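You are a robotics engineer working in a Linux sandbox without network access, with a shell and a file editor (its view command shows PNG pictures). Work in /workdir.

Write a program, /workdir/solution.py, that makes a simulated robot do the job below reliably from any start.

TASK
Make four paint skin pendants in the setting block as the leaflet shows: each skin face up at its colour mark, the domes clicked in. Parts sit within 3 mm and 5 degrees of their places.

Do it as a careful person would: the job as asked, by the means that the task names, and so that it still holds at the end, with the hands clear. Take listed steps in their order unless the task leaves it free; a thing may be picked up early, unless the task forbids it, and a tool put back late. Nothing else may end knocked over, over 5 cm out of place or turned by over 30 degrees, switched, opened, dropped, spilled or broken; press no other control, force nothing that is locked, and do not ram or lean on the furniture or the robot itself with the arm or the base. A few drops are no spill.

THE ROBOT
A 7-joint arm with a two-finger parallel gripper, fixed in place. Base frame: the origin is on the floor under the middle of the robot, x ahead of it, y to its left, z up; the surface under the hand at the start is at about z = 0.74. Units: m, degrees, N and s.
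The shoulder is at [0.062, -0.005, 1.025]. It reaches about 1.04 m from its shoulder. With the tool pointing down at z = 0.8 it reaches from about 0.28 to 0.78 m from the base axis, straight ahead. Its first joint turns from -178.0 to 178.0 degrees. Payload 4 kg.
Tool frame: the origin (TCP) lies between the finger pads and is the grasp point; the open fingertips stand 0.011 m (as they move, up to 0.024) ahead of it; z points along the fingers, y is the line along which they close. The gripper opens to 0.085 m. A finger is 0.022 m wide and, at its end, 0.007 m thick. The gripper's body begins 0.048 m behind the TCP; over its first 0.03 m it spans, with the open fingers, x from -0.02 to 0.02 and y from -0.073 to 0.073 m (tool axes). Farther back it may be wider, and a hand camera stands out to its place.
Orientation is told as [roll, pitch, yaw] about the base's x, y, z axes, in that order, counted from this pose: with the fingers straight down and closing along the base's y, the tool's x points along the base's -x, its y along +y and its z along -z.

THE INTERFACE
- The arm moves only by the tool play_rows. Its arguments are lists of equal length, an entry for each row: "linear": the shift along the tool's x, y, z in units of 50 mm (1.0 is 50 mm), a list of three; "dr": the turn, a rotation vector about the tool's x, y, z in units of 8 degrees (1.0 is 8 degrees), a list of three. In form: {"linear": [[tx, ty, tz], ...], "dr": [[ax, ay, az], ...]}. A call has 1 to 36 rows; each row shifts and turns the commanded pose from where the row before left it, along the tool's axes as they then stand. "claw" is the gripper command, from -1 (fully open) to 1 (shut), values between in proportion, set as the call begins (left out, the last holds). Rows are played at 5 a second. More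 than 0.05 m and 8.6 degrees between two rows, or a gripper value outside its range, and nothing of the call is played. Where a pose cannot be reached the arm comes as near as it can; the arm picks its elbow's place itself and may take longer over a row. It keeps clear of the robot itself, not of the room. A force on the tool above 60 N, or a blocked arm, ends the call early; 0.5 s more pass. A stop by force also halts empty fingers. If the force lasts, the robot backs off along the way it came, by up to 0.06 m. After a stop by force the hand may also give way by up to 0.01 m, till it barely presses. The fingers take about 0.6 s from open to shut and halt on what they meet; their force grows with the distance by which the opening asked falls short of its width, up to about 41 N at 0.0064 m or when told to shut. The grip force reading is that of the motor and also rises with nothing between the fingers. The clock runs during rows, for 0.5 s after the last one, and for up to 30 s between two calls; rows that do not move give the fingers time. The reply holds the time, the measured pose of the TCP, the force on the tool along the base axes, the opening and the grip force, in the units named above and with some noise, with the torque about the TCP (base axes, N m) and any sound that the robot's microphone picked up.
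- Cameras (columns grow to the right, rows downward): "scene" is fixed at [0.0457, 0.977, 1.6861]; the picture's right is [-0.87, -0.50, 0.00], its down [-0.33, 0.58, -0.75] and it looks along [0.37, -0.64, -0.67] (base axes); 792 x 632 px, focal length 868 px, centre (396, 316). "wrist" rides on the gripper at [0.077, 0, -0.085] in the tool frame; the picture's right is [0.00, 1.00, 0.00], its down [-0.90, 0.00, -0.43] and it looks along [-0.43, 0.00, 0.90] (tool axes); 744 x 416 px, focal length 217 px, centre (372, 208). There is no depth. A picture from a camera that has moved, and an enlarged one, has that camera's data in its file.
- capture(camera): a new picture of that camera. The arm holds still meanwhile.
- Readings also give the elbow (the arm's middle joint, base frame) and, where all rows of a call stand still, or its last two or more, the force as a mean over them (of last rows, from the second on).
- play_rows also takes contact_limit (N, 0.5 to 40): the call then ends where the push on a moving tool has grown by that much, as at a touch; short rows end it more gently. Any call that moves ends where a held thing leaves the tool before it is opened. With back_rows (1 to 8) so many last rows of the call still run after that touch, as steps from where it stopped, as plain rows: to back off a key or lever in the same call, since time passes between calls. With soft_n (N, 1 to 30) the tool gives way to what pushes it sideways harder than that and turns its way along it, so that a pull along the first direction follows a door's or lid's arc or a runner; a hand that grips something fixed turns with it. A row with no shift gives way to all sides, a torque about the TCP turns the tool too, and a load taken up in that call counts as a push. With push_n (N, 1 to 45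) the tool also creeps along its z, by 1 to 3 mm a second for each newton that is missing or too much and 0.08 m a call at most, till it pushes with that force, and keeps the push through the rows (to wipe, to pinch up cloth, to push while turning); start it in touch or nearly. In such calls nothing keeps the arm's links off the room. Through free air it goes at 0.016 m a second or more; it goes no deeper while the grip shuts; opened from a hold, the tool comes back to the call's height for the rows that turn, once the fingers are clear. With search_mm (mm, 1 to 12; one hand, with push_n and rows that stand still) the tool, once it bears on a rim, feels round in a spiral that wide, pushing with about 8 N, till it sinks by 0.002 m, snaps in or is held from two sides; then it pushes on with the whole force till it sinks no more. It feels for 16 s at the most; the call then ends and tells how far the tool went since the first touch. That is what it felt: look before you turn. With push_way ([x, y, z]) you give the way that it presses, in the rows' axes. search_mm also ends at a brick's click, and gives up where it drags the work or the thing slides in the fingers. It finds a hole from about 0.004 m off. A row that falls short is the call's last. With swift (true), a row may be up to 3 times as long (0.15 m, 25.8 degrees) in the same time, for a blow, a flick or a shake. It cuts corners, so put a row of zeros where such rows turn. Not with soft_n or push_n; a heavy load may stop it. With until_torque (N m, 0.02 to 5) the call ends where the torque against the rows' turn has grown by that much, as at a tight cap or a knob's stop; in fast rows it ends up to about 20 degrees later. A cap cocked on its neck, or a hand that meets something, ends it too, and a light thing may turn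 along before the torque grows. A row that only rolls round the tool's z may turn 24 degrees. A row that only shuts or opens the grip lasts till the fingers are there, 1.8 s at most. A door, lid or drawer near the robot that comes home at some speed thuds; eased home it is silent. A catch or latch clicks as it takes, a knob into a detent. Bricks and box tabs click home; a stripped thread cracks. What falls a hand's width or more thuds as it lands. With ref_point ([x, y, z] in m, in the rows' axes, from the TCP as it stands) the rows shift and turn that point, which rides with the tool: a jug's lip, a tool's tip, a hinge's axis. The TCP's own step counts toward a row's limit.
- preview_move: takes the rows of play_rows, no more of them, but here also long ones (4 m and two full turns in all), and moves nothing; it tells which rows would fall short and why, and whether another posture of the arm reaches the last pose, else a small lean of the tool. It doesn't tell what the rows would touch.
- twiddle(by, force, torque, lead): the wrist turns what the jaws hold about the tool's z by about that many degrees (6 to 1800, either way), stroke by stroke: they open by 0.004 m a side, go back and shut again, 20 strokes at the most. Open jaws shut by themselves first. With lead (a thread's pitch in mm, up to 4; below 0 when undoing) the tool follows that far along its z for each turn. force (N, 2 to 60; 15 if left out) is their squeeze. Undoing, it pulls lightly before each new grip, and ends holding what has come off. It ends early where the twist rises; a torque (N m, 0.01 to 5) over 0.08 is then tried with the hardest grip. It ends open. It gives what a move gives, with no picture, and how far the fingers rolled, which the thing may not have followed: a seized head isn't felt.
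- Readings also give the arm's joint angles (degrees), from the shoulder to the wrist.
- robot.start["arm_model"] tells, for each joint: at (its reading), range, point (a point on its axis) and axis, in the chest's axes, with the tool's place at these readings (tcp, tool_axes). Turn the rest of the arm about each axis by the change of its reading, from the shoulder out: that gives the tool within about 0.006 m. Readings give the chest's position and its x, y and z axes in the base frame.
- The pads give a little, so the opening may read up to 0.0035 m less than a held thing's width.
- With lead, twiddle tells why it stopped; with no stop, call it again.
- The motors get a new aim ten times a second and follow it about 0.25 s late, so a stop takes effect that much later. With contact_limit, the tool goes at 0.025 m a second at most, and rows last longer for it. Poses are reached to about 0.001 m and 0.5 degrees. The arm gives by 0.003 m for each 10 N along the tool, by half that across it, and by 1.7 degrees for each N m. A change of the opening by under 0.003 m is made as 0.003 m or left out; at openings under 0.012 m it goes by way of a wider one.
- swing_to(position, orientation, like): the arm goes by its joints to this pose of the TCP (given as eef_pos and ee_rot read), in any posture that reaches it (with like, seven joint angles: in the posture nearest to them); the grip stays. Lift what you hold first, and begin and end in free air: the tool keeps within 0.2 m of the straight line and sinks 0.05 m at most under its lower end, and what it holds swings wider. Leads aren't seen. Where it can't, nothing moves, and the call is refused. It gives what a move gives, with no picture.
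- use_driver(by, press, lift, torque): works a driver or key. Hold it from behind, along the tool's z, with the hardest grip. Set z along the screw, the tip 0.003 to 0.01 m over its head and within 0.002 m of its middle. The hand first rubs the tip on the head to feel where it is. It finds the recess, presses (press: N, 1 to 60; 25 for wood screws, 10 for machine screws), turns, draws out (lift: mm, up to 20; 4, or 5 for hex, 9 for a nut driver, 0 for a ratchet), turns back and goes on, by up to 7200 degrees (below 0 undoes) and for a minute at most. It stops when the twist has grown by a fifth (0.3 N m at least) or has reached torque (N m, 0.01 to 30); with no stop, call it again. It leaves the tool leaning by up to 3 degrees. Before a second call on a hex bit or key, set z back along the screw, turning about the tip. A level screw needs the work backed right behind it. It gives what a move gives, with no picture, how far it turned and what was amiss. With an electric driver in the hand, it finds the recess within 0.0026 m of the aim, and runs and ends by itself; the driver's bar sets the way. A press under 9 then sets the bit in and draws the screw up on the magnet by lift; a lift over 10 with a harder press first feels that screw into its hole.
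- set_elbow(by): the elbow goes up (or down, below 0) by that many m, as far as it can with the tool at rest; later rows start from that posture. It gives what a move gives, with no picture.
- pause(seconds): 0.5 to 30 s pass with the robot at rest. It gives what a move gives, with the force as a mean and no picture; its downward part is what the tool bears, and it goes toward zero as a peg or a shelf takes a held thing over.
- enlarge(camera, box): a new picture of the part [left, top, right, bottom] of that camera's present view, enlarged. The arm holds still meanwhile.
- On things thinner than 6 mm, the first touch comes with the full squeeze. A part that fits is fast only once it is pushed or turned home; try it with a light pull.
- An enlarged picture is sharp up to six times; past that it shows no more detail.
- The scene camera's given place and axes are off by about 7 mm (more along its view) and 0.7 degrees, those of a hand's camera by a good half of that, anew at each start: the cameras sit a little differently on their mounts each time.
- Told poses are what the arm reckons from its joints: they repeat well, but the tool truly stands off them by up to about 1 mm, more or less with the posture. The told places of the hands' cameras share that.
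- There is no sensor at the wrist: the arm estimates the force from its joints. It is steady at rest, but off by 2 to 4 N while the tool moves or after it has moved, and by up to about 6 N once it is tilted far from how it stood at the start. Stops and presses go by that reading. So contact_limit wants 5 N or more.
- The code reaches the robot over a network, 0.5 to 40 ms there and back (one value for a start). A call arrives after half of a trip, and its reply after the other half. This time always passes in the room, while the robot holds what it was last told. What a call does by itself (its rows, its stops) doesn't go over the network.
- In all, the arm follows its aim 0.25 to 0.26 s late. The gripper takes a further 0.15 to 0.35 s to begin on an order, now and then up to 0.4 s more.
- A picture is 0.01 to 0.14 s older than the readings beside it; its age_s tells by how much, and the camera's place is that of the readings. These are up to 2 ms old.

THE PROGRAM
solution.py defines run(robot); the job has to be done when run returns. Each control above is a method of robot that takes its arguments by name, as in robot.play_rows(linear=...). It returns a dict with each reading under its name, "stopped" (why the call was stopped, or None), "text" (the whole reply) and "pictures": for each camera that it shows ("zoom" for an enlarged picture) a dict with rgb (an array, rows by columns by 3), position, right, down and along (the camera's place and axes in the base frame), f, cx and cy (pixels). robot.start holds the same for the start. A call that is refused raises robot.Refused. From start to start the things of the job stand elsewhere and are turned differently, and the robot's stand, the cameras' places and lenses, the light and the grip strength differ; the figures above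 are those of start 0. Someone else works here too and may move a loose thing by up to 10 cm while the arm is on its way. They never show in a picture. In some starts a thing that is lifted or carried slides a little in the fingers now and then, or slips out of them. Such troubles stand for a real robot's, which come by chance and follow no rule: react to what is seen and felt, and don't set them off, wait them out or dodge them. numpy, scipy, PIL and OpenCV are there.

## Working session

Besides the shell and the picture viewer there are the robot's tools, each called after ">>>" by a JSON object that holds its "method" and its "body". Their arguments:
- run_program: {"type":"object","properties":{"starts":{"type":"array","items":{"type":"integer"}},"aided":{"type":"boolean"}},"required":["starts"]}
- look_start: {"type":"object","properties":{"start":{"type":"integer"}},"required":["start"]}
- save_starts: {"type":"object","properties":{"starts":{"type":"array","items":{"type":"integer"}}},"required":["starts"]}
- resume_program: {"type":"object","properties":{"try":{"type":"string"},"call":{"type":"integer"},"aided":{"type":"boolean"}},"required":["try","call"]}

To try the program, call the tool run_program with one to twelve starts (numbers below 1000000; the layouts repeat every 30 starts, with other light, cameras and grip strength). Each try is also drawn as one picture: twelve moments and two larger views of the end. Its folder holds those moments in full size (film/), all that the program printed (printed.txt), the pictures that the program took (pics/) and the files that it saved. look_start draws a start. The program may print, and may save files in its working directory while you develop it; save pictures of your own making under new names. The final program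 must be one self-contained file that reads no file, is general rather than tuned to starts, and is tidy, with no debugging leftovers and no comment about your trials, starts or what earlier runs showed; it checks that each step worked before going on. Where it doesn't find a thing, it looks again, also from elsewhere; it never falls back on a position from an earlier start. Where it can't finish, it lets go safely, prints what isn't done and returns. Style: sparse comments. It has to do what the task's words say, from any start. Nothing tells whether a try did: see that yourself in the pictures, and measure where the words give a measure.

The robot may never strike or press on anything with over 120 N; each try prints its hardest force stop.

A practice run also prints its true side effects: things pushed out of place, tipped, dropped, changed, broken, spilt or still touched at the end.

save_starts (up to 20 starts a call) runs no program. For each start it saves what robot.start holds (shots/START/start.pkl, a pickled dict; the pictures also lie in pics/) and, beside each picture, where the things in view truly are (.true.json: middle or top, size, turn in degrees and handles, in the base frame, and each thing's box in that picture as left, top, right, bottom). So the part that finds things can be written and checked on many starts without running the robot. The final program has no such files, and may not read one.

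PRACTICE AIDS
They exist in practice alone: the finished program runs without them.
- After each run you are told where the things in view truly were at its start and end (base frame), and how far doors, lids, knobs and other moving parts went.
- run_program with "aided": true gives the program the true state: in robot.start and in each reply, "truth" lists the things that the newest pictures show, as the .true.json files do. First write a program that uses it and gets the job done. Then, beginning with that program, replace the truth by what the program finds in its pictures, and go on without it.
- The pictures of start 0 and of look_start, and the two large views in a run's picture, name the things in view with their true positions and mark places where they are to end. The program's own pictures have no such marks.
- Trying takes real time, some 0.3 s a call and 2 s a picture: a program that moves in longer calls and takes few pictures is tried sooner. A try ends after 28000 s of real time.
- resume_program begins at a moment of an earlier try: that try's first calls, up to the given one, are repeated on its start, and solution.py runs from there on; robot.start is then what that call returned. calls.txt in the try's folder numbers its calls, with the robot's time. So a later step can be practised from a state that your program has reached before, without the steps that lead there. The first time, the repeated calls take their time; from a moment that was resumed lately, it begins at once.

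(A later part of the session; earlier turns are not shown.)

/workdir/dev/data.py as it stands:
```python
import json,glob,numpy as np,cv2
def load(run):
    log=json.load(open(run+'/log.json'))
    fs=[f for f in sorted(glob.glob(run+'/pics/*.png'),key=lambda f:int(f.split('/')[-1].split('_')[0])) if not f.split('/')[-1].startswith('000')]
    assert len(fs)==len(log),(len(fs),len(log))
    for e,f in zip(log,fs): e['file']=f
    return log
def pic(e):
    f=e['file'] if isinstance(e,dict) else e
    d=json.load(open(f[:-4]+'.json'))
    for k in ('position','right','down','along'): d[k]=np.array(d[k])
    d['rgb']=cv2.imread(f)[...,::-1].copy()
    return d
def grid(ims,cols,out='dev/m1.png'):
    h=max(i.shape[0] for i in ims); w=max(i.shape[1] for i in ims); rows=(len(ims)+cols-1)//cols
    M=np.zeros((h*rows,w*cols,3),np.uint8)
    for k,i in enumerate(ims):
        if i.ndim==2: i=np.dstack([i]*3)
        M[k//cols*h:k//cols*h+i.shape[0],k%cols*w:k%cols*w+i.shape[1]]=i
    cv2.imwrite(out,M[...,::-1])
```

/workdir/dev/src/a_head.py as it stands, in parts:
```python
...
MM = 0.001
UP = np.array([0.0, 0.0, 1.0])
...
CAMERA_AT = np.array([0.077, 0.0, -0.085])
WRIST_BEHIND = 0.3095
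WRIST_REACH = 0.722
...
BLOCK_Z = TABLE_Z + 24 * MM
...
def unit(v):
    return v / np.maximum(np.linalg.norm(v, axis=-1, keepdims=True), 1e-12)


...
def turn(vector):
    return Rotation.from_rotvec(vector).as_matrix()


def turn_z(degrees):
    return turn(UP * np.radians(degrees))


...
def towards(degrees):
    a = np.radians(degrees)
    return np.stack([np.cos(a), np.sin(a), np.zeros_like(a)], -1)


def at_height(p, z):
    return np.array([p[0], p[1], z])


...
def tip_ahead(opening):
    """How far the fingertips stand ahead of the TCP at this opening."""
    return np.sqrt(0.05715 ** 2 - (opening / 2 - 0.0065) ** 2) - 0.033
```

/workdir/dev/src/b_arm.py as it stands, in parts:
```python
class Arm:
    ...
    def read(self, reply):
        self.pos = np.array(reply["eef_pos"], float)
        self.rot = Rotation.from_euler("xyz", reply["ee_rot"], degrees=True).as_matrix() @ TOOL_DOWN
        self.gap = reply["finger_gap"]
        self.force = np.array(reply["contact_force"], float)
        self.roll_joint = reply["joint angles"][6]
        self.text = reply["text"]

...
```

View /workdir/dev/m1.png

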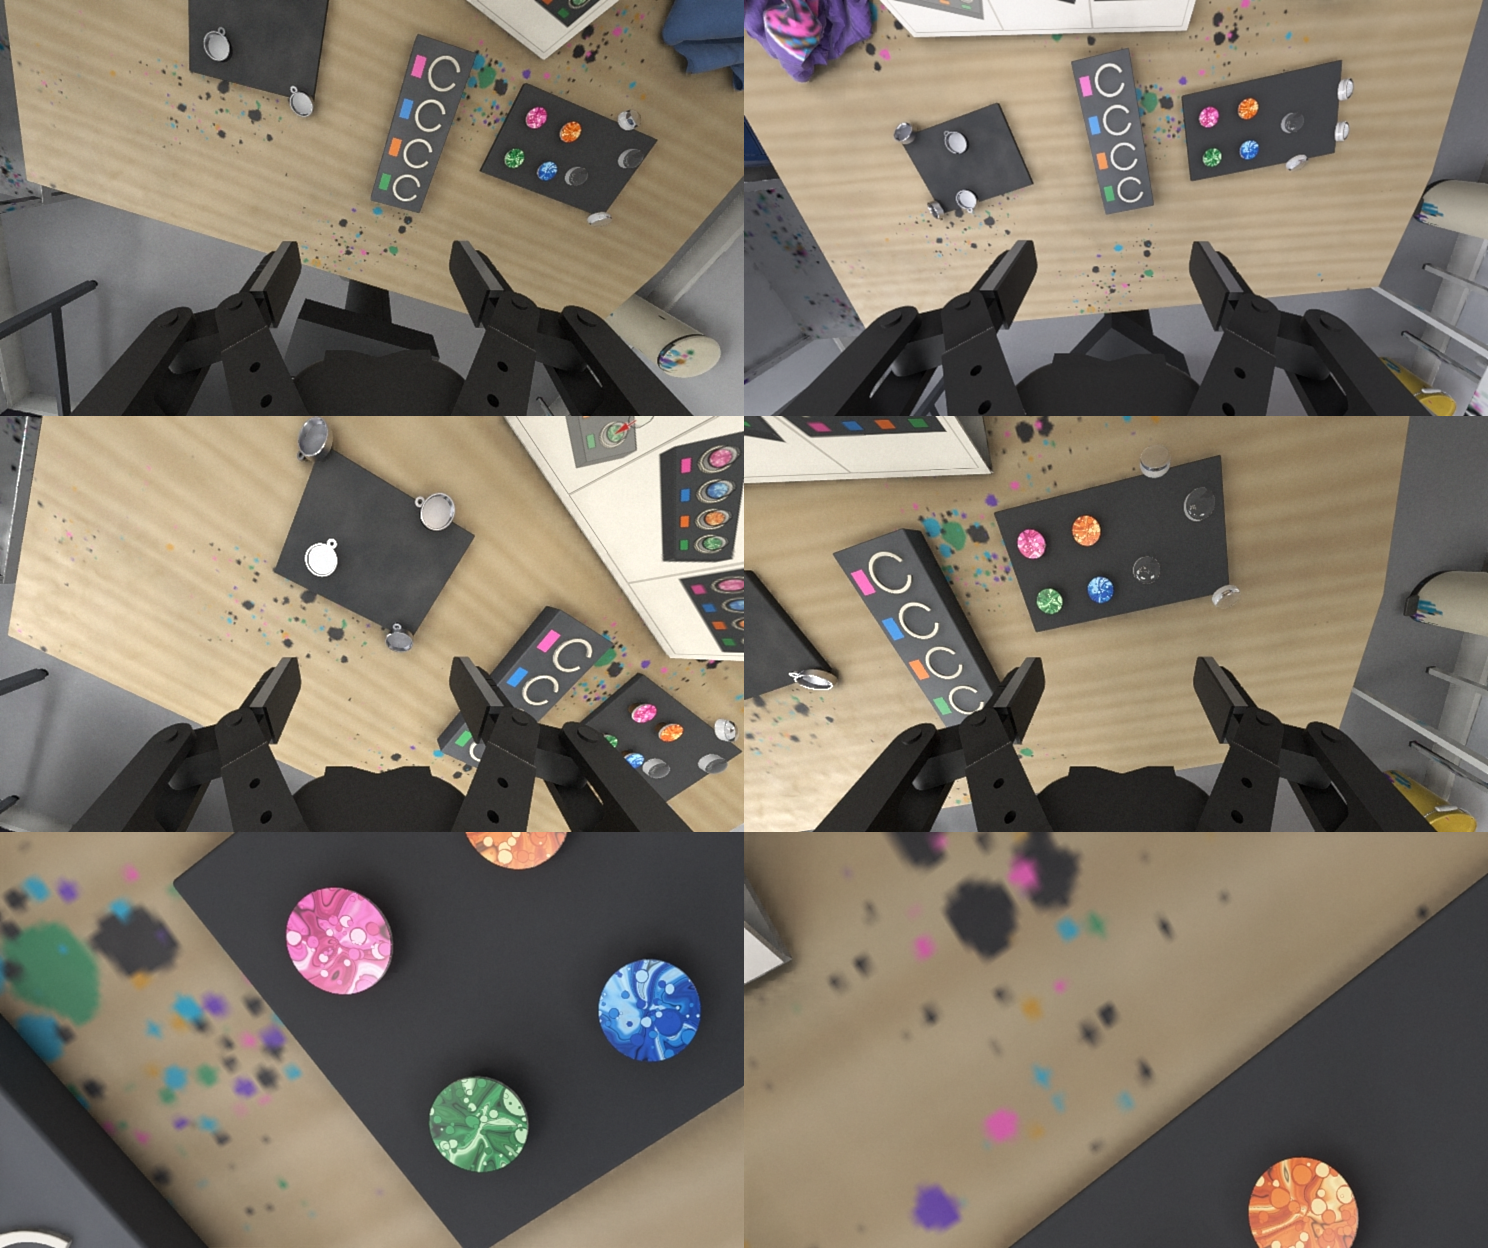

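>>> {"method": "run_program", "body": {"starts": [38,50,53,54,57,42], "aided": true}}

```text
start 38: the program ran to its end; ended at 82 s after 101 calls; force stops 0; side effects: none; picture: runs/011_start38/film.png
truly, at the start (base frame, m): setting block middle [0.593, 0.198, 0.753], turned -64.0 degrees; pendant tray middle [0.529, 0.371, 0.752], turned -111.0 degrees; pink paint skin disc middle [0.614, 0.005, 0.76], turned -84.0 degrees; pendant tray middle [0.564, 0.499, 0.754], turned 77.0 degrees; blue paint skin disc middle [0.557, -0.064, 0.76], turned -84.0 degrees; pendant tray middle [0.608, 0.387, 0.754], turned -43.0 degrees; orange paint skin disc middle [0.621, -0.057, 0.76], turned -84.0 degrees; pendant tray middle [0.692, 0.489, 0.75], turned -70.0 degrees; green paint skin disc middle [0.55, -0.002, 0.76], turned -84.0 degrees; clear dome middle [0.563, -0.127, 0.755], turned -84.0 degrees; clear dome middle [0.629, -0.216, 0.753], turned -171.0 degrees; clear dome middle [0.665, -0.127, 0.755], turned -149.0 degrees; clear dome middle [0.682, -0.178, 0.753], turned 86.0 degrees; pendant tray board middle [0.607, 0.447, 0.744], turned -90.0 degrees
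truly, at the end (base frame, m): setting block middle [0.593, 0.198, 0.753], turned -64.0 degrees; pendant tray middle [0.529, 0.371, 0.752], turned -111.0 degrees; pink paint skin disc middle [0.614, 0.005, 0.76], turned -84.0 degrees; blue paint skin disc middle [0.557, -0.064, 0.76], turned -84.0 degrees; pendant tray middle [0.608, 0.387, 0.754], turned -43.0 degrees; orange paint skin disc middle [0.621, -0.057, 0.76], turned -84.0 degrees; green paint skin disc middle [0.55, -0.002, 0.76], turned -84.0 degrees; clear dome middle [0.563, -0.127, 0.755], turned -84.0 degrees; clear dome middle [0.629, -0.216, 0.753], turned -171.0 degrees; clear dome middle [0.665, -0.127, 0.755], turned -149.0 degrees; clear dome middle [0.682, -0.178, 0.753], turned 86.0 degrees; paint skin board middle [0.594, -0.088, 0.749], turned -84.0 degrees; pair of blue shorts middle [0.883, -0.234, 0.773], its own corners (two of the hem, then the upper outer ends) [[0.929, -0.244, 0.741], [0.92, -0.115, 0.741], [0.816, -0.116, 0.746], [0.79, -0.264, 0.742]], the middle of its top edge [0.863, -0.158, 0.741], 18% lying open

start 50: the program ran to its end; ended at 86 s after 101 calls; force stops 0; side effects: none; picture: runs/011_start50/film.png
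truly, at the start (base frame, m): setting block middle [0.553, 0.189, 0.753], turned 172.0 degrees; pendant tray middle [0.528, 0.337, 0.754], turned -121.0 degrees; pink paint skin disc middle [0.571, -0.038, 0.76], turned -82.0 degrees; pendant tray middle [0.62, 0.308, 0.752], turned -107.0 degrees; blue paint skin disc middle [0.515, -0.108, 0.76], turned -82.0 degrees; pendant tray middle [0.508, 0.495, 0.753], turned -138.0 degrees; orange paint skin disc middle [0.579, -0.1, 0.76], turned -82.0 degrees; pendant tray middle [0.529, 0.402, 0.754], turned 76.0 degrees; green paint skin disc middle [0.507, -0.047, 0.76], turned -82.0 degrees; clear dome middle [0.489, -0.165, 0.755], turned 97.0 degrees; clear dome middle [0.491, -0.242, 0.754], turned -90.0 degrees; clear dome middle [0.629, -0.1, 0.752], turned -74.0 degrees; clear dome middle [0.64, -0.19, 0.753], turned -163.0 degrees; paint skin board middle [0.553, -0.132, 0.749], turned -82.0 degrees
truly, at the end (base frame, m): setting block middle [0.553, 0.189, 0.753], turned 172.0 degrees; pendant tray middle [0.528, 0.337, 0.754], turned -121.0 degrees; pink paint skin disc middle [0.571, -0.038, 0.76], turned -82.0 degrees; pendant tray middle [0.62, 0.308, 0.752], turned -107.0 degrees; blue paint skin disc middle [0.515, -0.108, 0.76], turned -82.0 degrees; pendant tray middle [0.508, 0.495, 0.753], turned -138.0 degrees; orange paint skin disc middle [0.579, -0.1, 0.76], turned -82.0 degrees; pendant tray middle [0.529, 0.402, 0.754], turned 76.0 degrees; green paint skin disc middle [0.507, -0.047, 0.76], turned -82.0 degrees; clear dome middle [0.489, -0.165, 0.755], turned 97.0 degrees; clear dome middle [0.491, -0.242, 0.754], turned -90.0 degrees; clear dome middle [0.629, -0.1, 0.752], turned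 -74.0 degrees; clear dome middle [0.64, -0.19, 0.753], turned -163.0 degrees; paint skin board middle [0.553, -0.132, 0.749], turned -82.0 degrees; pair of blue shorts middle [0.833, -0.283, 0.773], its own corners (two of the hem, then the upper outer ends) [[0.879, -0.294, 0.741], [0.87, -0.164, 0.741], [0.766, -0.165, 0.746], [0.74, -0.313, 0.742]], the middle of its top edge [0.813, -0.208, 0.741], 18% lying open

start 53: the program ran to its end; ended at 91 s after 101 calls; force stops 0; side effects: none; picture: runs/011_start53/film.png
truly, at the start (base frame, m): setting block middle [0.61, 0.233, 0.753], turned -167.0 degrees; pendant tray middle [0.628, 0.395, 0.754], turned -78.0 degrees; pink paint skin disc middle [0.68, 0.01, 0.76], turned -88.0 degrees; pendant tray middle [0.651, 0.54, 0.754], turned -65.0 degrees; blue paint skin disc middle [0.618, -0.054, 0.76], turned -88.0 degrees; pendant tray middle [0.719, 0.426, 0.754], turned -110.0 degrees; orange paint skin disc middle [0.683, -0.052, 0.76], turned -88.0 degrees; pendant tray middle [0.608, 0.451, 0.754], turned 21.0 degrees; green paint skin disc middle [0.615, 0.008, 0.76], turned -88.0 degrees; clear dome middle [0.578, -0.119, 0.753], turned -78.0 degrees; clear dome middle [0.577, -0.189, 0.752], turned 170.0 degrees; clear dome middle [0.685, -0.115, 0.755], turned -88.0 degrees; clear dome middle [0.661, -0.21, 0.754], turned 115.0 degrees; paint skin board middle [0.654, -0.081, 0.749], turned -88.0 degrees
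truly, at the end (base frame, m): setting block middle [0.61, 0.233, 0.753], turned -167.0 degrees; pendant tray middle [0.628, 0.395, 0.754], turned -78.0 degrees; pink paint skin disc middle [0.68, 0.01, 0.76], turned -88.0 degrees; pendant tray middle [0.651, 0.54, 0.754], turned -65.0 degrees; blue paint skin disc middle [0.618, -0.054, 0.76], turned -88.0 degrees; pendant tray middle [0.719, 0.426, 0.754], turned -110.0 degrees; orange paint skin disc middle [0.683, -0.052, 0.76], turned -88.0 degrees; pendant tray middle [0.608, 0.451, 0.754], turned 21.0 degrees; green paint skin disc middle [0.615, 0.008, 0.76], turned -88.0 degrees; clear dome middle [0.578, -0.119, 0.753], turned -78.0 degrees; clear dome middle [0.487, -0.151, 0.746], turned 168.0 degrees; clear dome middle [0.685, -0.115, 0.755], turned -88.0 degrees; clear dome middle [0.661, -0.21, 0.754], turned 115.0 degrees; paint skin board middle [0.654, -0.081, 0.749], turned -88.0 degrees; pair of blue shorts middle [0.933, -0.233, 0.773], its own corners (two of the hem, then the upper outer ends) [[0.979, -0.244, 0.741], [0.97, -0.114, 0.741], [0.866, -0.115, 0.746], [0.84, -0.263, 0.742]], the middle of its top edge [0.913, -0.158, 0.741], 18% lying open

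start 54: the program ran to its end; ended at 85 s after 101 calls; force stops 0; side effects: none; picture: runs/011_start54/film.png
truly, at the start (base frame, m): setting block middle [0.546, 0.307, 0.753], turned 164.0 degrees; pendant tray middle [0.536, 0.445, 0.754], turned -70.0 degrees; pink paint skin disc middle [0.592, 0.057, 0.76], turned -93.0 degrees; pendant tray middle [0.519, 0.53, 0.754], turned -90.0 degrees; blue paint skin disc middle [0.523, -0.001, 0.76], turned -93.0 degrees; pendant tray middle [0.496, 0.594, 0.753], turned 115.0 degrees; orange paint skin disc middle [0.588, -0.005, 0.76], turned -93.0 degrees; pendant tray middle [0.599, 0.553, 0.754], turned 156.0 degrees; green paint skin disc middle [0.527, 0.061, 0.76], turned -93.0 degrees; clear dome middle [0.479, -0.047, 0.753], turned 156.0 degrees; clear dome middle [0.475, -0.12, 0.754], turned 100.0 degrees; clear dome middle [0.617, -0.064, 0.755], turned -61.0 degrees; clear dome middle [0.628, -0.162, 0.753], turned 16.0 degrees; paint skin board middle [0.557, -0.031, 0.749], turned -93.0 degrees
truly, at the end (base frame, m): setting block middle [0.546, 0.307, 0.753], turned 164.0 degrees; pendant tray middle [0.536, 0.445, 0.754], turned -70.0 degrees; pink paint skin disc middle [0.592, 0.057, 0.76], turned -93.0 degrees; pendant tray middle [0.519, 0.53, 0.754], turned -90.0 degrees; blue paint skin disc middle [0.523, -0.001, 0.76], turned -93.0 degrees; pendant tray middle [0.496, 0.594, 0.753], turned 115.0 degrees; orange paint skin disc middle [0.588, -0.005, 0.76], turned -93.0 degrees; pendant tray middle [0.599, 0.553, 0.754], turned 156.0 degrees; green paint skin disc middle [0.527, 0.061, 0.76], turned -93.0 degrees; clear dome middle [0.479, -0.047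, 0.753], turned 156.0 degrees; clear dome middle [0.475, -0.12, 0.754], turned 100.0 degrees; clear dome middle [0.617, -0.064, 0.755], turned -61.0 degrees; clear dome middle [0.628, -0.162, 0.753], turned 16.0 degrees; paint skin board middle [0.557, -0.031, 0.749], turned -93.0 degrees; pair of blue shorts middle [0.833, -0.183, 0.773], its own corners (two of the hem, then the upper outer ends) [[0.879, -0.194, 0.741], [0.87, -0.064, 0.741], [0.766, -0.065, 0.746], [0.74, -0.213, 0.742]], the middle of its top edge [0.813, -0.108, 0.741], 18% lying open; pendant leaflet middle [0.84, 0.201, 0.873], turned -80.0 degrees

start 57: the program ran to its end; ended at 74 s after 98 calls; force stops 0; side effects: none; picture: runs/011_start57/film.png
truly, at the start (base frame, m): setting block middle [0.518, 0.142, 0.753], turned 20.0 degrees; pendant tray middle [0.563, 0.323, 0.754], turned -145.0 degrees; pink paint skin disc middle [0.587, -0.093, 0.76], turned -90.0 degrees; pendant tray middle [0.472, 0.382, 0.754], turned 81.0 degrees; blue paint skin disc middle [0.522, -0.155, 0.76], turned -90.0 degrees; pendant tray middle [0.636, 0.423, 0.745], turned -91.0 degrees; orange paint skin disc middle [0.587, -0.155, 0.76], turned -90.0 degrees; pendant tray middle [0.511, 0.292, 0.754], turned 19.0 degrees; green paint skin disc middle [0.522, -0.093, 0.76], turned -90.0 degrees; clear dome middle [0.478, -0.223, 0.752], turned 34.0 degrees; clear dome middle [0.522, -0.279, 0.755], turned -90.0 degrees; clear dome middle [0.634, -0.2, 0.754], turned 82.0 degrees; clear dome middle [0.581, -0.314, 0.753], turned 18.0 degrees; paint skin board middle [0.557, -0.183, 0.749], turned -90.0 degrees
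truly, at the end (base frame, m): setting block middle [0.518, 0.142, 0.753], turned 20.0 degrees; pendant tray middle [0.563, 0.323, 0.754], turned -145.0 degrees; pink paint skin disc middle [0.587, -0.093, 0.76], turned -90.0 degrees; pendant tray middle [0.472, 0.382, 0.754], turned 81.0 degrees; blue paint skin disc middle [0.522, -0.155, 0.76], turned -90.0 degrees; pendant tray middle [0.636, 0.423, 0.745], turned -91.0 degrees; orange paint skin disc middle [0.587, -0.155, 0.76], turned -90.0 degrees; pendant tray middle [0.511, 0.292, 0.754], turned 19.0 degrees; green paint skin disc middle [0.522, -0.093, 0.76], turned -90.0 degrees; clear dome middle [0.478, -0.223, 0.752], turned 34.0 degrees; clear dome middle [0.522, -0.279, 0.755], turned -90.0 degrees; clear dome middle [0.634, -0.2, 0.754], turned 82.0 degrees; paint skin board middle [0.557, -0.183, 0.749], turned -90.0 degrees; pair of blue shorts middle [0.833, -0.333, 0.773], its own corners (two of the hem, then the upper outer ends) [[0.879, -0.344, 0.741], [0.87, -0.214, 0.741], [0.766, -0.215, 0.746], [0.74, -0.363, 0.742]], the middle of its top edge [0.813, -0.258, 0.741], 18% lying open

start 42: the program ran to its end; ended at 91 s after 101 calls; force stops 0; side effects: none; picture: runs/011_start42/film.png
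truly, at the start (base frame, m): setting block middle [0.618, 0.153, 0.753], turned -128.0 degrees; pendant tray middle [0.604, 0.396, 0.754], turned 30.0 degrees; pink paint skin disc middle [0.688, -0.039, 0.76], turned -93.0 degrees; pendant tray middle [0.586, 0.47, 0.754], turned 91.0 degrees; blue paint skin disc middle [0.62, -0.097, 0.76], turned -93.0 degrees; pendant tray middle [0.72, 0.333, 0.754], turned 150.0 degrees; orange paint skin disc middle [0.685, -0.101, 0.76], turned -93.0 degrees; pendant tray middle [0.707, 0.47, 0.754], turned 179.0 degrees; green paint skin disc middle [0.624, -0.036, 0.76], turned -93.0 degrees; clear dome middle [0.575, -0.127, 0.753], turned 167.0 degrees; clear dome middle [0.614, -0.221, 0.755], turned -93.0 degrees; clear dome middle [0.733, -0.113, 0.753], turned -84.0 degrees; clear dome middle [0.721, -0.234, 0.755], turned 57.0 degrees; paint skin board middle [0.654, -0.127, 0.749], turned -93.0 degrees
truly, at the end (base frame, m): setting block middle [0.618, 0.153, 0.753], turned -128.0 degrees; pendant tray middle [0.604, 0.396, 0.754], turned 30.0 degrees; pink paint skin disc middle [0.688, -0.039, 0.76], turned -93.0 degrees; pendant tray middle [0.586, 0.47, 0.754], turned 91.0 degrees; blue paint skin disc middle [0.62, -0.097, 0.76], turned -93.0 degrees; pendant tray middle [0.72, 0.333, 0.754], turned 150.0 degrees; orange paint skin disc middle [0.685, -0.101, 0.76], turned -93.0 degrees; pendant tray middle [0.707, 0.47, 0.754], turned 179.0 degrees; green paint skin disc middle [0.624, -0.036, 0.76], turned -93.0 degrees; clear dome middle [0.575, -0.127, 0.753], turned 167.0 degrees; clear dome middle [0.614, -0.221, 0.755], turned -93.0 degrees; clear dome middle [0.733, -0.113, 0.753], turned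 -84.0 degrees; clear dome middle [0.721, -0.234, 0.755], turned 57.0 degrees; paint skin board middle [0.654, -0.127, 0.749], turned -93.0 degrees; pair of blue shorts middle [0.933, -0.283, 0.773], its own corners (two of the hem, then the upper outer ends) [[0.979, -0.294, 0.741], [0.97, -0.164, 0.741], [0.866, -0.165, 0.746], [0.84, -0.313, 0.742]], the middle of its top edge [0.913, -0.208, 0.741], 18% lying open
```

```bash
cd /workdir; cat runs/011_*/printed.txt | head -5; python3 - <<'E'
import sys; sys.path.insert(0,'dev')
from data import *
ims=[]
for r in ('runs/010_start26','runs/011_start54'):
    L=load(r)
    for e in L:
        if e['tag']=='part' and 'dome' in e['thing']['name']:
            im=pic(e)['rgb'][58:358,222:522].copy(); cv2.putText(im,str(e['thing']['tilt']),(5,20),0,.6,(255,0,0),2); ims.append(cv2.resize(im,(260,260),interpolation=cv2.INTER_AREA))
grid(ims,6)
E
```

```text
(no output)
```

View /workdir/dev/m1.png

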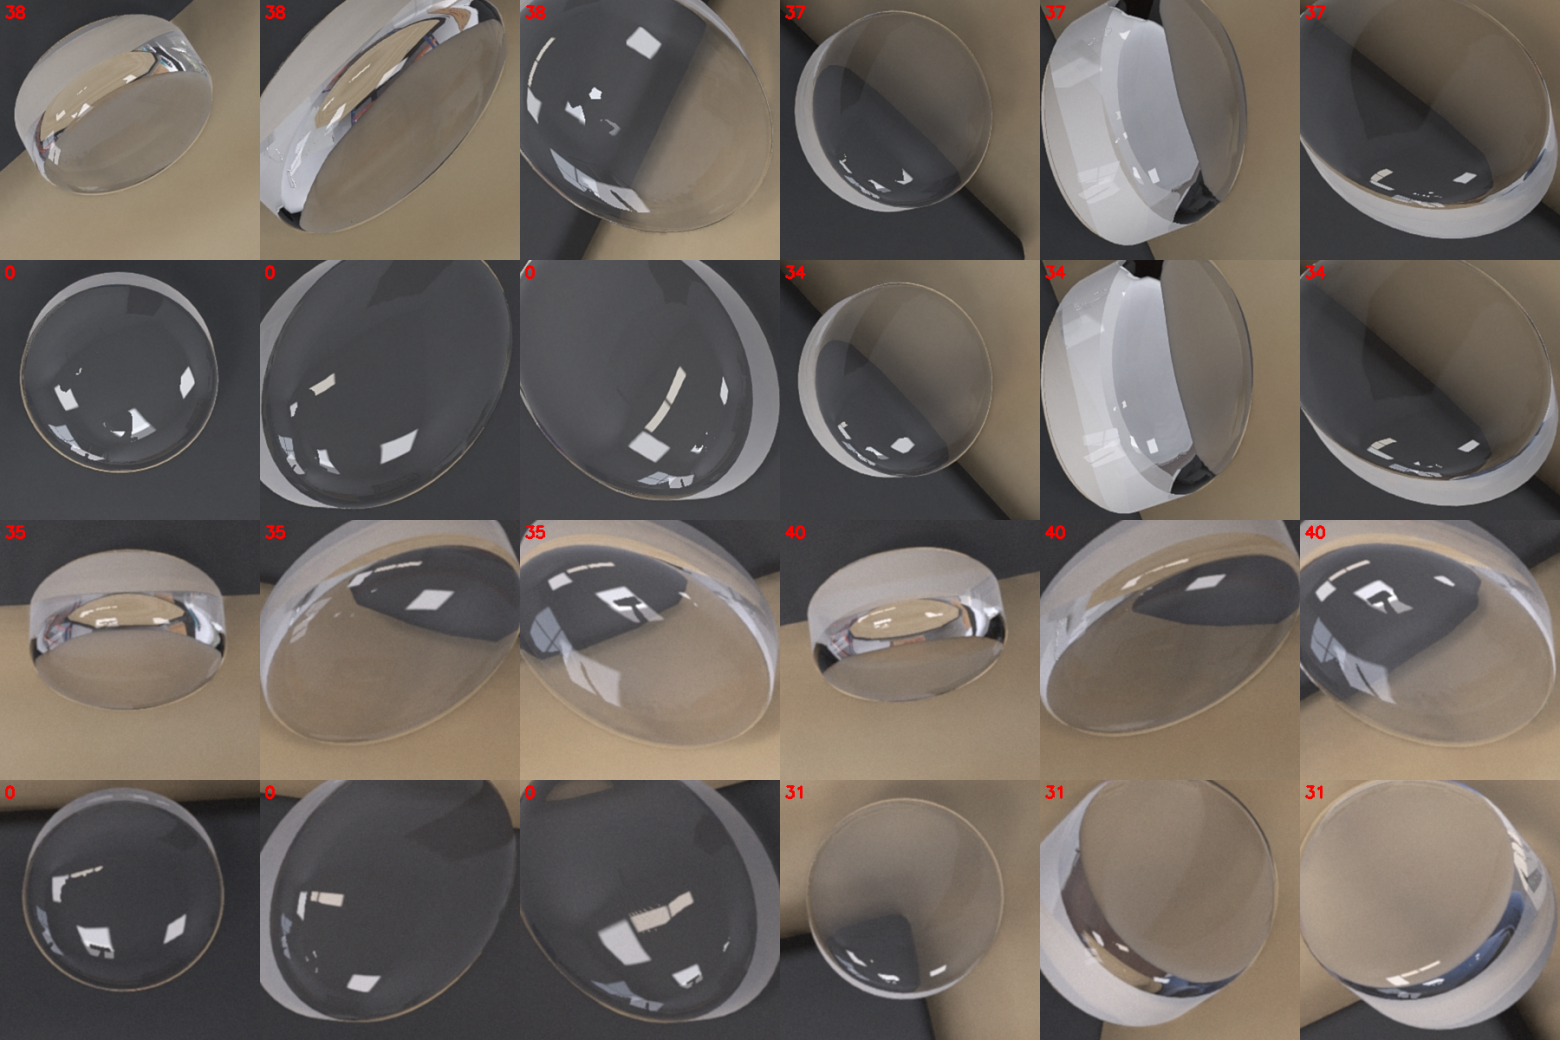

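```bash
cd /workdir; cat > dev/src/c_view.py <<'E'

class View:
    """A wrist picture, with the camera's told pose corrected by the mount's error."""

    def __init__(self, picture, mount, gap):
        self.rgb = np.ascontiguousarray(picture["rgb"][..., :3], np.float32)
        self.f = picture["f"]
        self.centre = np.array([picture["cx"], picture["cy"]])
        self.told_eye = np.array(picture["position"], float)
        axes = np.array([picture["right"], picture["down"], picture["along"]], float).T
        self.told_axes = Rotation.from_matrix(axes).as_matrix()
        self.tool_rot = self.told_axes @ CAMERA_AXES.T
        self.tool_pos = self.told_eye - self.tool_rot @ CAMERA_AT
        self.gap = gap
        self.smooth = cv2.GaussianBlur(self.rgb, (0, 0), 0.8)
        self.fields = {}
        self.set_mount(mount)

    def set_mount(self, mount):
        self.eye = self.told_eye + self.tool_rot @ mount[:3]
        self.axes = self.told_axes @ turn(mount[3:])

    def project(self, points):
        q = (points - self.eye) @ self.axes
        return self.centre + self.f * q[..., :2] / np.maximum(q[..., 2:], 1e-3)

    def trace(self, points, tangents):
        """Pixels and unit normals of a curve. Run anticlockwise, its normals point outward."""
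        uv = self.project(points)
        along = unit(self.project(points + 1e-4 * tangents) - uv)
        return uv, np.stack([-along[..., 1], along[..., 0]], -1)

    def inside(self, uv, margin=2):
        height, width = self.rgb.shape[:2]
        return ((uv[..., 0] > margin) & (uv[..., 0] < width - margin)
                & (uv[..., 1] > margin) & (uv[..., 1] < height - margin))

    def pixel_size(self, p):
        return (p - self.eye) @ self.axes[:, 2] / self.f


def sample(image, uv):
    maps = (uv.reshape(-1, uv.shape[-2], 2) - 0.5).astype(np.float32)
    values = cv2.remap(image, maps, None, cv2.INTER_LINEAR, borderMode=cv2.BORDER_REPLICATE)
    return values.reshape(uv.shape[:-1] + image.shape[2:])


def nearest_edges(view, uv, normal, sign, reach):
    """For each point the offset to the best edge along its normal, and that edge's strength.
    Sign 1 wants it brighter behind the normal, -1 darker, 0 takes any change of colour."""
    steps = np.arange(-reach - 1, reach + 1.01, 0.5)
    profile = sample(view.smooth, uv[:, None] + steps[None, :, None] * normal[:, None])
    slope = profile[:, :-2] - profile[:, 2:]
    steps = steps[1:-1]
    strength = np.where(sign[:, None] == 0, np.sqrt((slope ** 2).mean(-1)), sign[:, None] * slope.mean(-1))
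    middle = strength[:, 1:-1]
    peak = (middle >= strength[:, :-2]) & (middle > strength[:, 2:]) & (middle > 0)
    merit = peak * np.sqrt(np.abs(middle)) * np.exp(-(steps[1:-1] / reach) ** 2)
    best = merit.argmax(1) + 1
    rows = np.arange(len(uv))
    a, b, c = (strength[rows, best + k] for k in (-1, 0, 1))
    offset = steps[best] + 0.25 * np.clip((a - c) / np.minimum(a - 2 * b + c, -1e-6), -1, 1)
    return offset, np.where(merit.max(1) > 0, b, 0.0)


def fit_edges(views, outline, x, spread, reaches, faint=2.0):
    """Draws a model onto the pictures' edges. outline(x, view) gives pixels, normals, signs and
    weights; spread tells how far each parameter may stray. Returns the parameters and the share
    of the outline that lies on an edge."""
    start, spread = np.array(x, float), np.asarray(spread, float)
    x, count, share = start.copy(), len(start), 0.0
    for reach in reaches:
        jacobians, offsets, weights, total = [], [], [], 0.0
        for view in views:
            uv, normal, sign, weight = outline(x, view)
            weight = weight * view.inside(uv)
            offset, strength = nearest_edges(view, uv, normal, sign, reach)
            shifted = [outline(x + 1e-3 * step, view)[0] - uv for step in np.diag(spread)]
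            jacobians.append(1e3 * np.einsum("knc,nc->nk", np.array(shifted), normal))
            offsets.append(offset)
            weights.append(weight * (strength > faint))
            total += weight.sum()
        jacobian, offset, weight = np.vstack(jacobians), np.concatenate(offsets), np.concatenate(weights)
        strayed = (x - start) / spread
        step = np.zeros(count)
        for width in np.geomspace(reach, max(reach / 5, 0.6), 5):
            w = weight / (1 + ((offset - jacobian @ step) / width) ** 2) ** 2
            step = np.linalg.solve(jacobian.T @ (w[:, None] * jacobian) + np.eye(count),
                                   jacobian.T @ (w * offset) - strayed)
        x = x + step * spread
        share = (weight * (np.abs(offset - jacobian @ step) < 1.2)).sum() / max(total, 1e-6)
    return x, share

E
python3 - <<'E'
import re
s=open('/workdir/dev/src/a_head.py').read()
s=s.replace("WRIST_BEHIND =","CAMERA_AXES = np.array([[0.0, -0.9031, -0.4295], [1.0, 0.0, 0.0], [0.0, -0.4295, 0.9031]])\nWRIST_BEHIND =")
open('/workdir/dev/src/a_head.py','w').write(s)
import sys; sys.path.insert(0,'/workdir/dev')
from data import *
A=[];Ps=[]
for r in glob.glob('/workdir/runs/01[01]_*'):
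    L=load(r); a=[];ps=[]
    for e in L[::3]:
        d=json.load(open(e['file'][:-4]+'.json')); R=np.array(e['R'])
        a.append(R.T@np.array([d['right'],d['down'],d['along']]).T); ps.append(R.T@(np.array(d['position'])-e['p']))
    print(r[-12:],np.round(np.mean(a,0)[:,2],5),np.round(np.mean(ps,0)*1e3,2),np.round(np.std(ps,0)*1e3,2),[e['gap'] for e in L if e['tag'].startswith('fing')])
E
```

```text
/011_start57 [-4.3047e-01  6.6000e-04  9.0259e-01] [ 76.97  -1.25 -83.91] [0.74 0.66 0.14] [0.0853, 0.0853, 0.0853, 0.0394]
/011_start50 [-0.42967  0.00097  0.90298] [ 76.17  -1.09 -83.88] [0.9  0.76 0.25] [0.085, 0.085, 0.085, 0.0406]
/011_start42 [-0.43119  0.00113  0.90227] [ 77.08  -1.35 -83.81] [0.75 0.82 0.21] [0.0852, 0.0852, 0.0852, 0.0401]
/010_start19 [-0.43123  0.00091  0.90224] [ 78.03   0.18 -83.69] [0.76 0.84 0.3 ] [0.0852, 0.0852, 0.0852, 0.0404]
/011_start53 [-4.2993e-01 -7.7000e-04  9.0286e-01] [ 77.65   0.62 -83.83] [0.7  0.6  0.36] [0.0851, 0.0851, 0.0851, 0.0396]
/010_start26 [-0.4297   0.00174  0.90296] [ 75.73  -0.82 -83.76] [0.94 0.86 0.24] [0.0851, 0.0851, 0.0851, 0.0405]
/011_start54 [-4.2969e-01 -8.0000e-05  9.0299e-01] [ 76.03  -0.62 -84.02] [0.61 0.71 0.21] [0.0852, 0.0852, 0.0852, 0.04]
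s/010_start0 [-0.43073 -0.00097  0.9025 ] [ 76.03  -0.68 -84.11] [0.61 0.52 0.22] [0.0853, 0.0853, 0.0853, 0.0403]
/011_start38 [-4.3027e-01  7.8000e-04  9.0271e-01] [ 75.64  -0.66 -83.73] [0.81 1.01 0.22] [0.0853, 0.0853, 0.0853, 0.0405]
```

```bash
cd /workdir; python3 - <<'E'
import sys; sys.path.insert(0,'/workdir/dev')
from data import *
exec(open('dev/src/a_head.py').read())
L=load('runs/011_start57')
for e in L[:34]:
    d=json.load(open(e['file'][:-4]+'.json')); R=np.array(e['R'])
    A=np.array([d['right'],d['down'],d['along']]).T
    Rc=Rotation.from_matrix(A@CAMERA_AXES.T).as_matrix()
    print(e['tag'],np.round(Rotation.from_matrix(R.T@Rc).as_rotvec(degrees=True),2),np.round(R.T@(np.array(d['position'])-e['p'])*1e3,1),np.round(Rc.T@(np.array(d['position'])-e['p'])*1e3,1),d['age_s'])
E
```

```text
over0 [-0.02 -0.02 -0.07] [ 75.8  -1.1 -84.2] [ 75.8  -1.  -84.2] 0.044
over1 [-0.04 -0.05 -0.03] [ 77.3  -1.5 -83.8] [ 77.2  -1.4 -83.8] 0.043
fing85 [ 0.02 -0.08 -0.02] [ 77.5  -1.4 -83.9] [ 77.4  -1.4 -84. ] 0.032
fing85L [ 0.02 -0.08 -0.02] [ 77.4  -1.4 -83.9] [ 77.3  -1.4 -84. ] 0.029
fing85R [ 0.02 -0.07 -0.02] [ 77.3  -1.4 -83.8] [ 77.2  -1.5 -83.9] 0.045
fing40 [-0.04 -0.08 -0.1 ] [ 77.3  -1.3 -83.7] [ 77.2  -1.1 -83.8] 0.034
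blockw [-0.05 -0.06 -0.06] [ 77.3  -1.6 -84.1] [ 77.2  -1.4 -84.2] 0.032
block [-0.05 -0.07 -0.06] [ 77.5  -1.5 -84.1] [ 77.4  -1.4 -84.2] 0.039
blockw [-0.04 -0.01 -0.05] [ 75.5  -0.7 -83.9] [ 75.5  -0.6 -84. ] 0.044
block [-0.04 -0.01 -0.08] [ 75.5  -0.7 -83.9] [ 75.5  -0.6 -83.9] 0.04
blockw [ 0.04 -0.05 -0.  ] [ 78.    0.7 -84.2] [ 77.9   0.6 -84.2] 0.02
block [ 0.03 -0.04  0.02] [ 77.9   0.6 -84.1] [ 77.9   0.6 -84.1] 0.017
blockw [ 0.01 -0.07 -0.1 ] [ 77.3   1.1 -83.8] [ 77.1   1.2 -83.9] 0.034
block [ 0.02 -0.08 -0.07] [ 77.1   1.  -83.9] [ 77.    1.1 -84. ] 0.041
blockw [-0.01 -0.1  -0.07] [ 77.8  -1.6 -83.9] [ 77.7  -1.5 -84.1] 0.028
block [-0.01 -0.1  -0.09] [ 77.8  -1.6 -83.9] [ 77.7  -1.4 -84.1] 0.024
survey [ 0.1  -0.06 -0.06] [ 77.5  -1.2 -83.7] [ 77.4  -1.3 -83.8] 0.024
tile [ 0.14 -0.04 -0.07] [ 77.4  -1.4 -83.7] [ 77.3  -1.5 -83.7] 0.03
tile [ 0.15 -0.03 -0.07] [ 77.3  -1.5 -83.7] [ 77.3  -1.6 -83.7] 0.027
tile [ 0.16  0.   -0.06] [ 77.3  -1.4 -83.8] [ 77.3  -1.6 -83.8] 0.034
tile [ 0.16  0.01 -0.05] [ 77.3  -1.3 -83.9] [ 77.3  -1.4 -83.9] 0.031
part [-0.01 -0.11 -0.06] [ 77.5  -1.6 -83.8] [ 77.4  -1.5 -84. ] 0.038
part [ 0.04 -0.09 -0.05] [ 77.9  -0.8 -84. ] [ 77.7  -0.8 -84.2] 0.036
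part [-0.04 -0.06 -0.02] [ 77.5  -1.2 -84. ] [ 77.4  -1.1 -84. ] 0.035
part [ 0.   -0.07 -0.01] [ 78.   -0.7 -83.8] [ 77.9  -0.6 -83.9] 0.034
part [ 0.06 -0.11 -0.03] [ 78.6  -0.6 -83.8] [ 78.4  -0.7 -83.9] 0.031
part [-0.09 -0.09 -0.03] [ 77.6  -0.9 -83.8] [ 77.5  -0.7 -83.9] 0.04
part [ 0.   -0.02 -0.12] [ 78.   -1.1 -84.1] [ 77.9  -0.9 -84.2] 0.034
part [-0.04 -0.05 -0.05] [ 77.8  -1.  -83.9] [ 77.8  -0.9 -84. ] 0.023
part [-0.02 -0.13 -0.1 ] [ 77.7  -1.2 -83.9] [ 77.5  -1.1 -84.1] 0.046
part [ 0.01 -0.08 -0.1 ] [ 77.8  -1.2 -84.1] [ 77.7  -1.1 -84.2] 0.043
part [-0.01 -0.08 -0.04] [ 78.3  -1.1 -84.2] [ 78.2  -1.  -84.3] 0.018
part [-0.02 -0.1  -0.1 ] [ 77.8  -1.4 -83.6] [ 77.7  -1.2 -83.8] 0.04
survey [-0.08 -0.02 -0.02] [ 76.2  -1.  -83.8] [ 76.1  -0.8 -83.9] 0.018
```

```bash
cd /workdir; cat > dev/calib.py <<'E'
import sys; sys.path.insert(0,'/workdir/dev')
from data import *
for f in ('a_head','c_view'): exec(open(f'/workdir/dev/src/{f}.py').read())
def mkview(e,usetcp,mount=np.zeros(6)):
    v=View(pic(e),mount,e['gap'])
    if usetcp:
        v.told_eye=np.array(e['p'])+v.tool_rot@CAMERA_AT; v.tool_pos=np.array(e['p']); v.set_mount(mount)
    return v
def blockmodel(b,g,view):
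    pitch,ny,ro,ri,rh,my,mw,mh=g
    R=turn_z(b[3]); o=np.array(b[:3]); e=(view.eye0-o)@R
    P=[];T=[];S=[];W=[]
    ang=np.arange(120,421,10.); u=towards(ang); t=towards(ang+90)
    for i in range(4):
        c=np.array([(i-1.5)*pitch,ny,rh])
        if not hasattr(view,'far'): view.far={}
        if i not in view.far: view.far[i]=u@unit(at_height(c-e,0))
        far=view.far[i]
        P+=[c+ro*u,c+ri*u];T+=[t,-t];S+=[np.ones(len(u))]*2;W+=[1.*(far>0.1),1.*(far<-0.1)]
        c=np.array([(i-1.5)*pitch,my,0])
        for a,h,l in ((0,mw,mh),(90,mh,mw),(180,mw,mh),(270,mh,mw)):
            s=np.linspace(-.4,.4,7)[:,None]
            P.append(c+h/2*towards(a)+s*l*towards(a+90));T.append(np.tile(towards(a+90),(7,1)));S.append(np.zeros(7));W.append(np.ones(7))
    uv,n=view.trace(o+np.vstack(P)@R.T,np.vstack(T)@R.T)
    return uv,n,np.concatenate(S),np.concatenate(W)
G0=np.array([58,7,22.6,18.7,3,-30,26,14])*MM
def calib(run,usetcp,G=G0,gs=0.5):
    L=load(run); T=L[1]['truth']; T=T['things'] if isinstance(T,dict) else T
    b=[t for t in T if t['name']=='setting block'][0]
    vs=[mkview(e,usetcp) for e in L if e['tag']=='block']
    for i,v in enumerate(vs): v.i=i; v.eye0=v.eye.copy()
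    def out(x,v):
        v.set_mount(x[:6]); v.eye=v.eye+x[18+3*v.i:21+3*v.i]
        return blockmodel(x[6:10],x[10:18],v)
    # coarse per-view start
    x=np.r_[np.zeros(6),b['centre'][:2],BLOCK_Z,b['yaw'],G,np.zeros(3*len(vs))]
    sp=np.r_[[4e-3]*3,[.007]*3,1e-3,1e-3,1e-3,.5,[1e-6]*8,[1e-6]*(3*len(vs))]
    x,sh=fit_edges(vs,out,x,sp,[22,16,12,8,6])
    sp[10:18]=gs*1e-3; sp[11]=1e-6; sp[18:]=1e-4
    x,sh=fit_edges(vs,out,x,sp,[5,4,3,3,2])
    return x,sh,b
if __name__=='__main__':
  np.set_printoptions(linewidth=200,suppress=True,precision=2)
  for usetcp in (0,1):
    for r in sorted(glob.glob('/workdir/runs/01[01]_*')):
        x,sh,b=calib(r,usetcp)
        print(r[-7:],'%.2f'%sh,x[:3]*1e3,np.degrees(x[3:6]),(x[6:9]-[*b['centre'][:2],BLOCK_Z])*1e3,x[10:18]*1e3,'viewerr',x[18:].reshape(-1,3).std(0)*1e3)
E
python3 dev/calib.py
```

```text
_start0 1.00 [-0.24 -1.96  2.51] [0.4  0.02 0.19] [-1.95 -1.3  -0.64] [ 57.66   7.    22.37  18.63   2.46 -30.72  26.13  14.18] viewerr [0.11 0.19 0.08]
start19 1.00 [-1.49 -1.36 -2.79] [ 0.2  -0.13  0.21] [ 1.8  -1.18 -0.58] [ 57.66   7.    22.33  18.67   2.52 -30.72  26.05  14.11] viewerr [0.05 0.14 0.05]
start26 1.00 [-3.89  1.86 -1.34] [ 0.72 -0.17 -0.4 ] [-0.28  0.8   0.07] [ 57.64   7.    22.33  18.65   2.51 -30.7   26.06  14.12] viewerr [0.04 0.07 0.05]
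start38 1.00 [-3.37  1.84  1.62] [-0.63  0.25 -0.03] [-0.55 -0.57 -0.64] [ 57.58   7.    22.33  18.62   2.5  -30.69  26.06  14.15] viewerr [0.11 0.14 0.04]
start42 1.00 [-1.59  0.39 -6.98] [ 0.66 -0.12  0.25] [ 0.71  0.75 -0.9 ] [ 57.67   7.    22.32  18.69   2.48 -30.73  26.02  14.09] viewerr [0.07 0.09 0.06]
start50 1.00 [ 2.73  4.16 -0.48] [-0.03  0.26 -0.55] [ 0.18 -0.2  -1.26] [ 57.65   7.    22.32  18.65   2.48 -30.73  26.1   14.16] viewerr [0.09 0.08 0.04]
start53 1.00 [-2.37 -4.4   2.82] [-0.18 -0.07 -0.49] [ 1.82 -2.17  0.04] [ 57.64   7.    22.3   18.68   2.43 -30.71  26.01  14.08] viewerr [0.11 0.08 0.03]
start54 1.00 [-2.33  0.03  0.59] [ 0.04  0.08 -0.07] [-1.85 -0.09 -0.53] [ 57.57   7.    22.33  18.57   2.44 -30.69  26.14  14.23] viewerr [0.17 0.15 0.11]
start57 1.00 [-1.52  2.86  8.69] [-0.32  0.21  0.13] [ 0.24  2.56 -0.18] [ 57.62   7.    22.33  18.64   2.46 -30.78  26.05  14.13] viewerr [0.03 0.03 0.03]
_start0 1.00 [-0.62 -2.23  2.56] [0.42 0.08 0.22] [-0.88 -2.16  0.01] [ 57.72   7.    22.39  18.65   2.47 -30.77  26.16  14.2 ] viewerr [0.09 0.15 0.05]
start19 1.00 [-1.65 -1.41 -2.64] [ 0.16 -0.09  0.14] [ 0.17 -0.85  0.56] [ 57.64   7.    22.32  18.66   2.5  -30.7   26.04  14.1 ] viewerr [0.08 0.04 0.03]
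start26 1.00 [-4.31  1.82 -0.94] [ 0.77 -0.14 -0.45] [-0.32 -0.9   0.79] [ 57.65   7.    22.35  18.66   2.49 -30.72  26.07  14.12] viewerr [0.07 0.05 0.03]
start38 1.00 [-3.56  1.9   1.41] [-0.62  0.27 -0.11] [ 1.18 -0.98  0.76] [ 57.61   7.    22.35  18.62   2.48 -30.71  26.08  14.15] viewerr [0.12 0.14 0.05]
start42 1.00 [-2.04  0.6  -6.66] [ 0.7  -0.22  0.51] [ 0.5  -0.89 -0.07] [ 57.67   7.    22.31  18.69   2.49 -30.72  26.02  14.09] viewerr [0.11 0.09 0.04]
start50 1.00 [ 2.23  4.34 -0.68] [ 0.01  0.23 -0.46] [ 1.15 -1.52  0.  ] [ 57.66   7.    22.34  18.65   2.48 -30.74  26.1   14.16] viewerr [0.07 0.08 0.02]
start53 1.00 [-2.54 -4.44  3.57] [-0.17 -0.08 -0.46] [ 0.58 -1.55  0.42] [ 57.62   7.    22.29  18.68   2.47 -30.7   26.    14.08] viewerr [0.16 0.18 0.05]
start54 1.00 [-2.6  -0.31  0.9 ] [0.03 0.06 0.2 ] [-0.75 -0.45  0.15] [ 57.58   7.    22.34  18.58   2.48 -30.7   26.14  14.23] viewerr [0.13 0.15 0.07]
start57 1.00 [-1.8   2.63  7.97] [-0.32  0.27  0.08] [0.04 1.24 1.5 ] [ 57.61   7.    22.31  18.64   2.5  -30.78  26.04  14.13] viewerr [0.08 0.07 0.04]
```

```bash
cd /workdir; cat > dev/calib2.py <<'E'
from calib import *
import pickle
np.set_printoptions(linewidth=200,suppress=True,precision=2)
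G=np.array([57.6,7,22.33,18.65,2.48,-30.7,26.05,14.12])*MM
def fingers(view,g):
    za,yb,yc=g
    tip=tip_ahead(view.gap); s=np.linspace(0,1,8)[:,None]; P=[];T=[]
    for side in (1,-1):
        m=np.array([1,side,1]); h=view.gap/2
        for a,b in (((10.5,h/MM+6,-za),(10.5,h/MM+2,-za)),((6,h/MM+yb,0),(-6,h/MM+yb,0)),((11,h/MM+yc,-8),(11,h/MM+yc,-4))):
            a,b=[np.array(q)*MM*m+tip*UP for q in (a,b)]
            P.append(a+s*(b-a)); T.append(np.tile(unit(b-a)*side,(8,1)))
    uv,n=view.trace(view.tool_pos+np.vstack(P)@view.tool_rot.T,np.vstack(T)@view.tool_rot.T)
    return uv,n,-np.ones(48),np.ones(48)
if __name__=='__main__':
  M={};ims=[]
  for r in sorted(glob.glob('/workdir/runs/01[01]_*')):
    x,sh,b=calib(r,1,G,1e-3); M[r]=x[:6]
    L=load(r); o=''
    for tags in (('fing85L','fing85R'),('fing40',)):
        vs=[mkview(e,1,x[:6]) for e in L if e['tag'] in tags]
        def out(y,v):
            v.set_mount(x[:6]+np.r_[0,y[3]*MM,0,0,0,0]); return fingers(v,y[:3])
        y,sh=fit_edges(vs,out,[1.4,0,7.3,0],[1]*4,[16,10,5,3,2]); o+=' %s %.2f'%(y,sh)
        if len(ims)<4:
          for v in vs[:1]:
            uv,n,_,_=out(y,v); im=v.rgb.astype(np.uint8)
            for p,q in zip(uv,n): cv2.line(im,tuple(p.astype(int)),tuple((p+6*q).astype(int)),(255,0,0))
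            ims.append(im)
    print(r[-7:],x[:3]*1e3,o)
  pickle.dump(M,open('/workdir/dev/mounts.pkl','wb')); grid(ims,2,'/workdir/dev/m1.png')
E
cd dev; python3 calib2.py
```

```text
_start0 [-0.64 -2.1   2.98]  [ 2.85 -0.56  6.27  0.39] 0.67 [ 1.79 -0.15  6.46  0.41] 0.83
start19 [-1.66 -1.39 -2.55]  [ 2.06 -0.38  6.42 -0.08] 0.67 [ 1.89 -0.18  6.5  -0.1 ] 1.00
start26 [-4.33  1.81 -0.78]  [ 1.9  -0.27  6.54 -0.24] 0.83 [ 1.72 -0.19  6.55 -0.21] 1.00
start38 [-3.33  1.84  1.44]  [ 1.45 -0.48  6.58 -0.8 ] 0.67 [ 1.5  -0.24  6.44 -0.81] 0.83
start42 [-2.09  0.6  -6.44]  [ 2.1  -0.63  6.23  0.08] 0.96 [ 1.5  -0.32  6.43  0.06] 0.98
start50 [ 2.22  4.46 -0.42]  [ 1.18 -0.43  6.49  0.14] 0.67 [ 1.26 -0.31  6.55  0.14] 0.85
start53 [-2.63 -4.44  3.58]  [ 2.14 -0.35  6.52 -0.08] 0.83 [ 1.48 -0.14  6.67 -0.08] 0.98
start54 [-2.52 -0.33  0.86]  [ 1.28 -0.72  6.45  0.45] 0.67 [ 0.79 -0.38  6.56  0.27] 0.83
start57 [-1.88  2.72  7.76]  [3.18 0.11 6.33 0.18] 0.77 [3.05 0.23 6.69 0.15] 0.88
```

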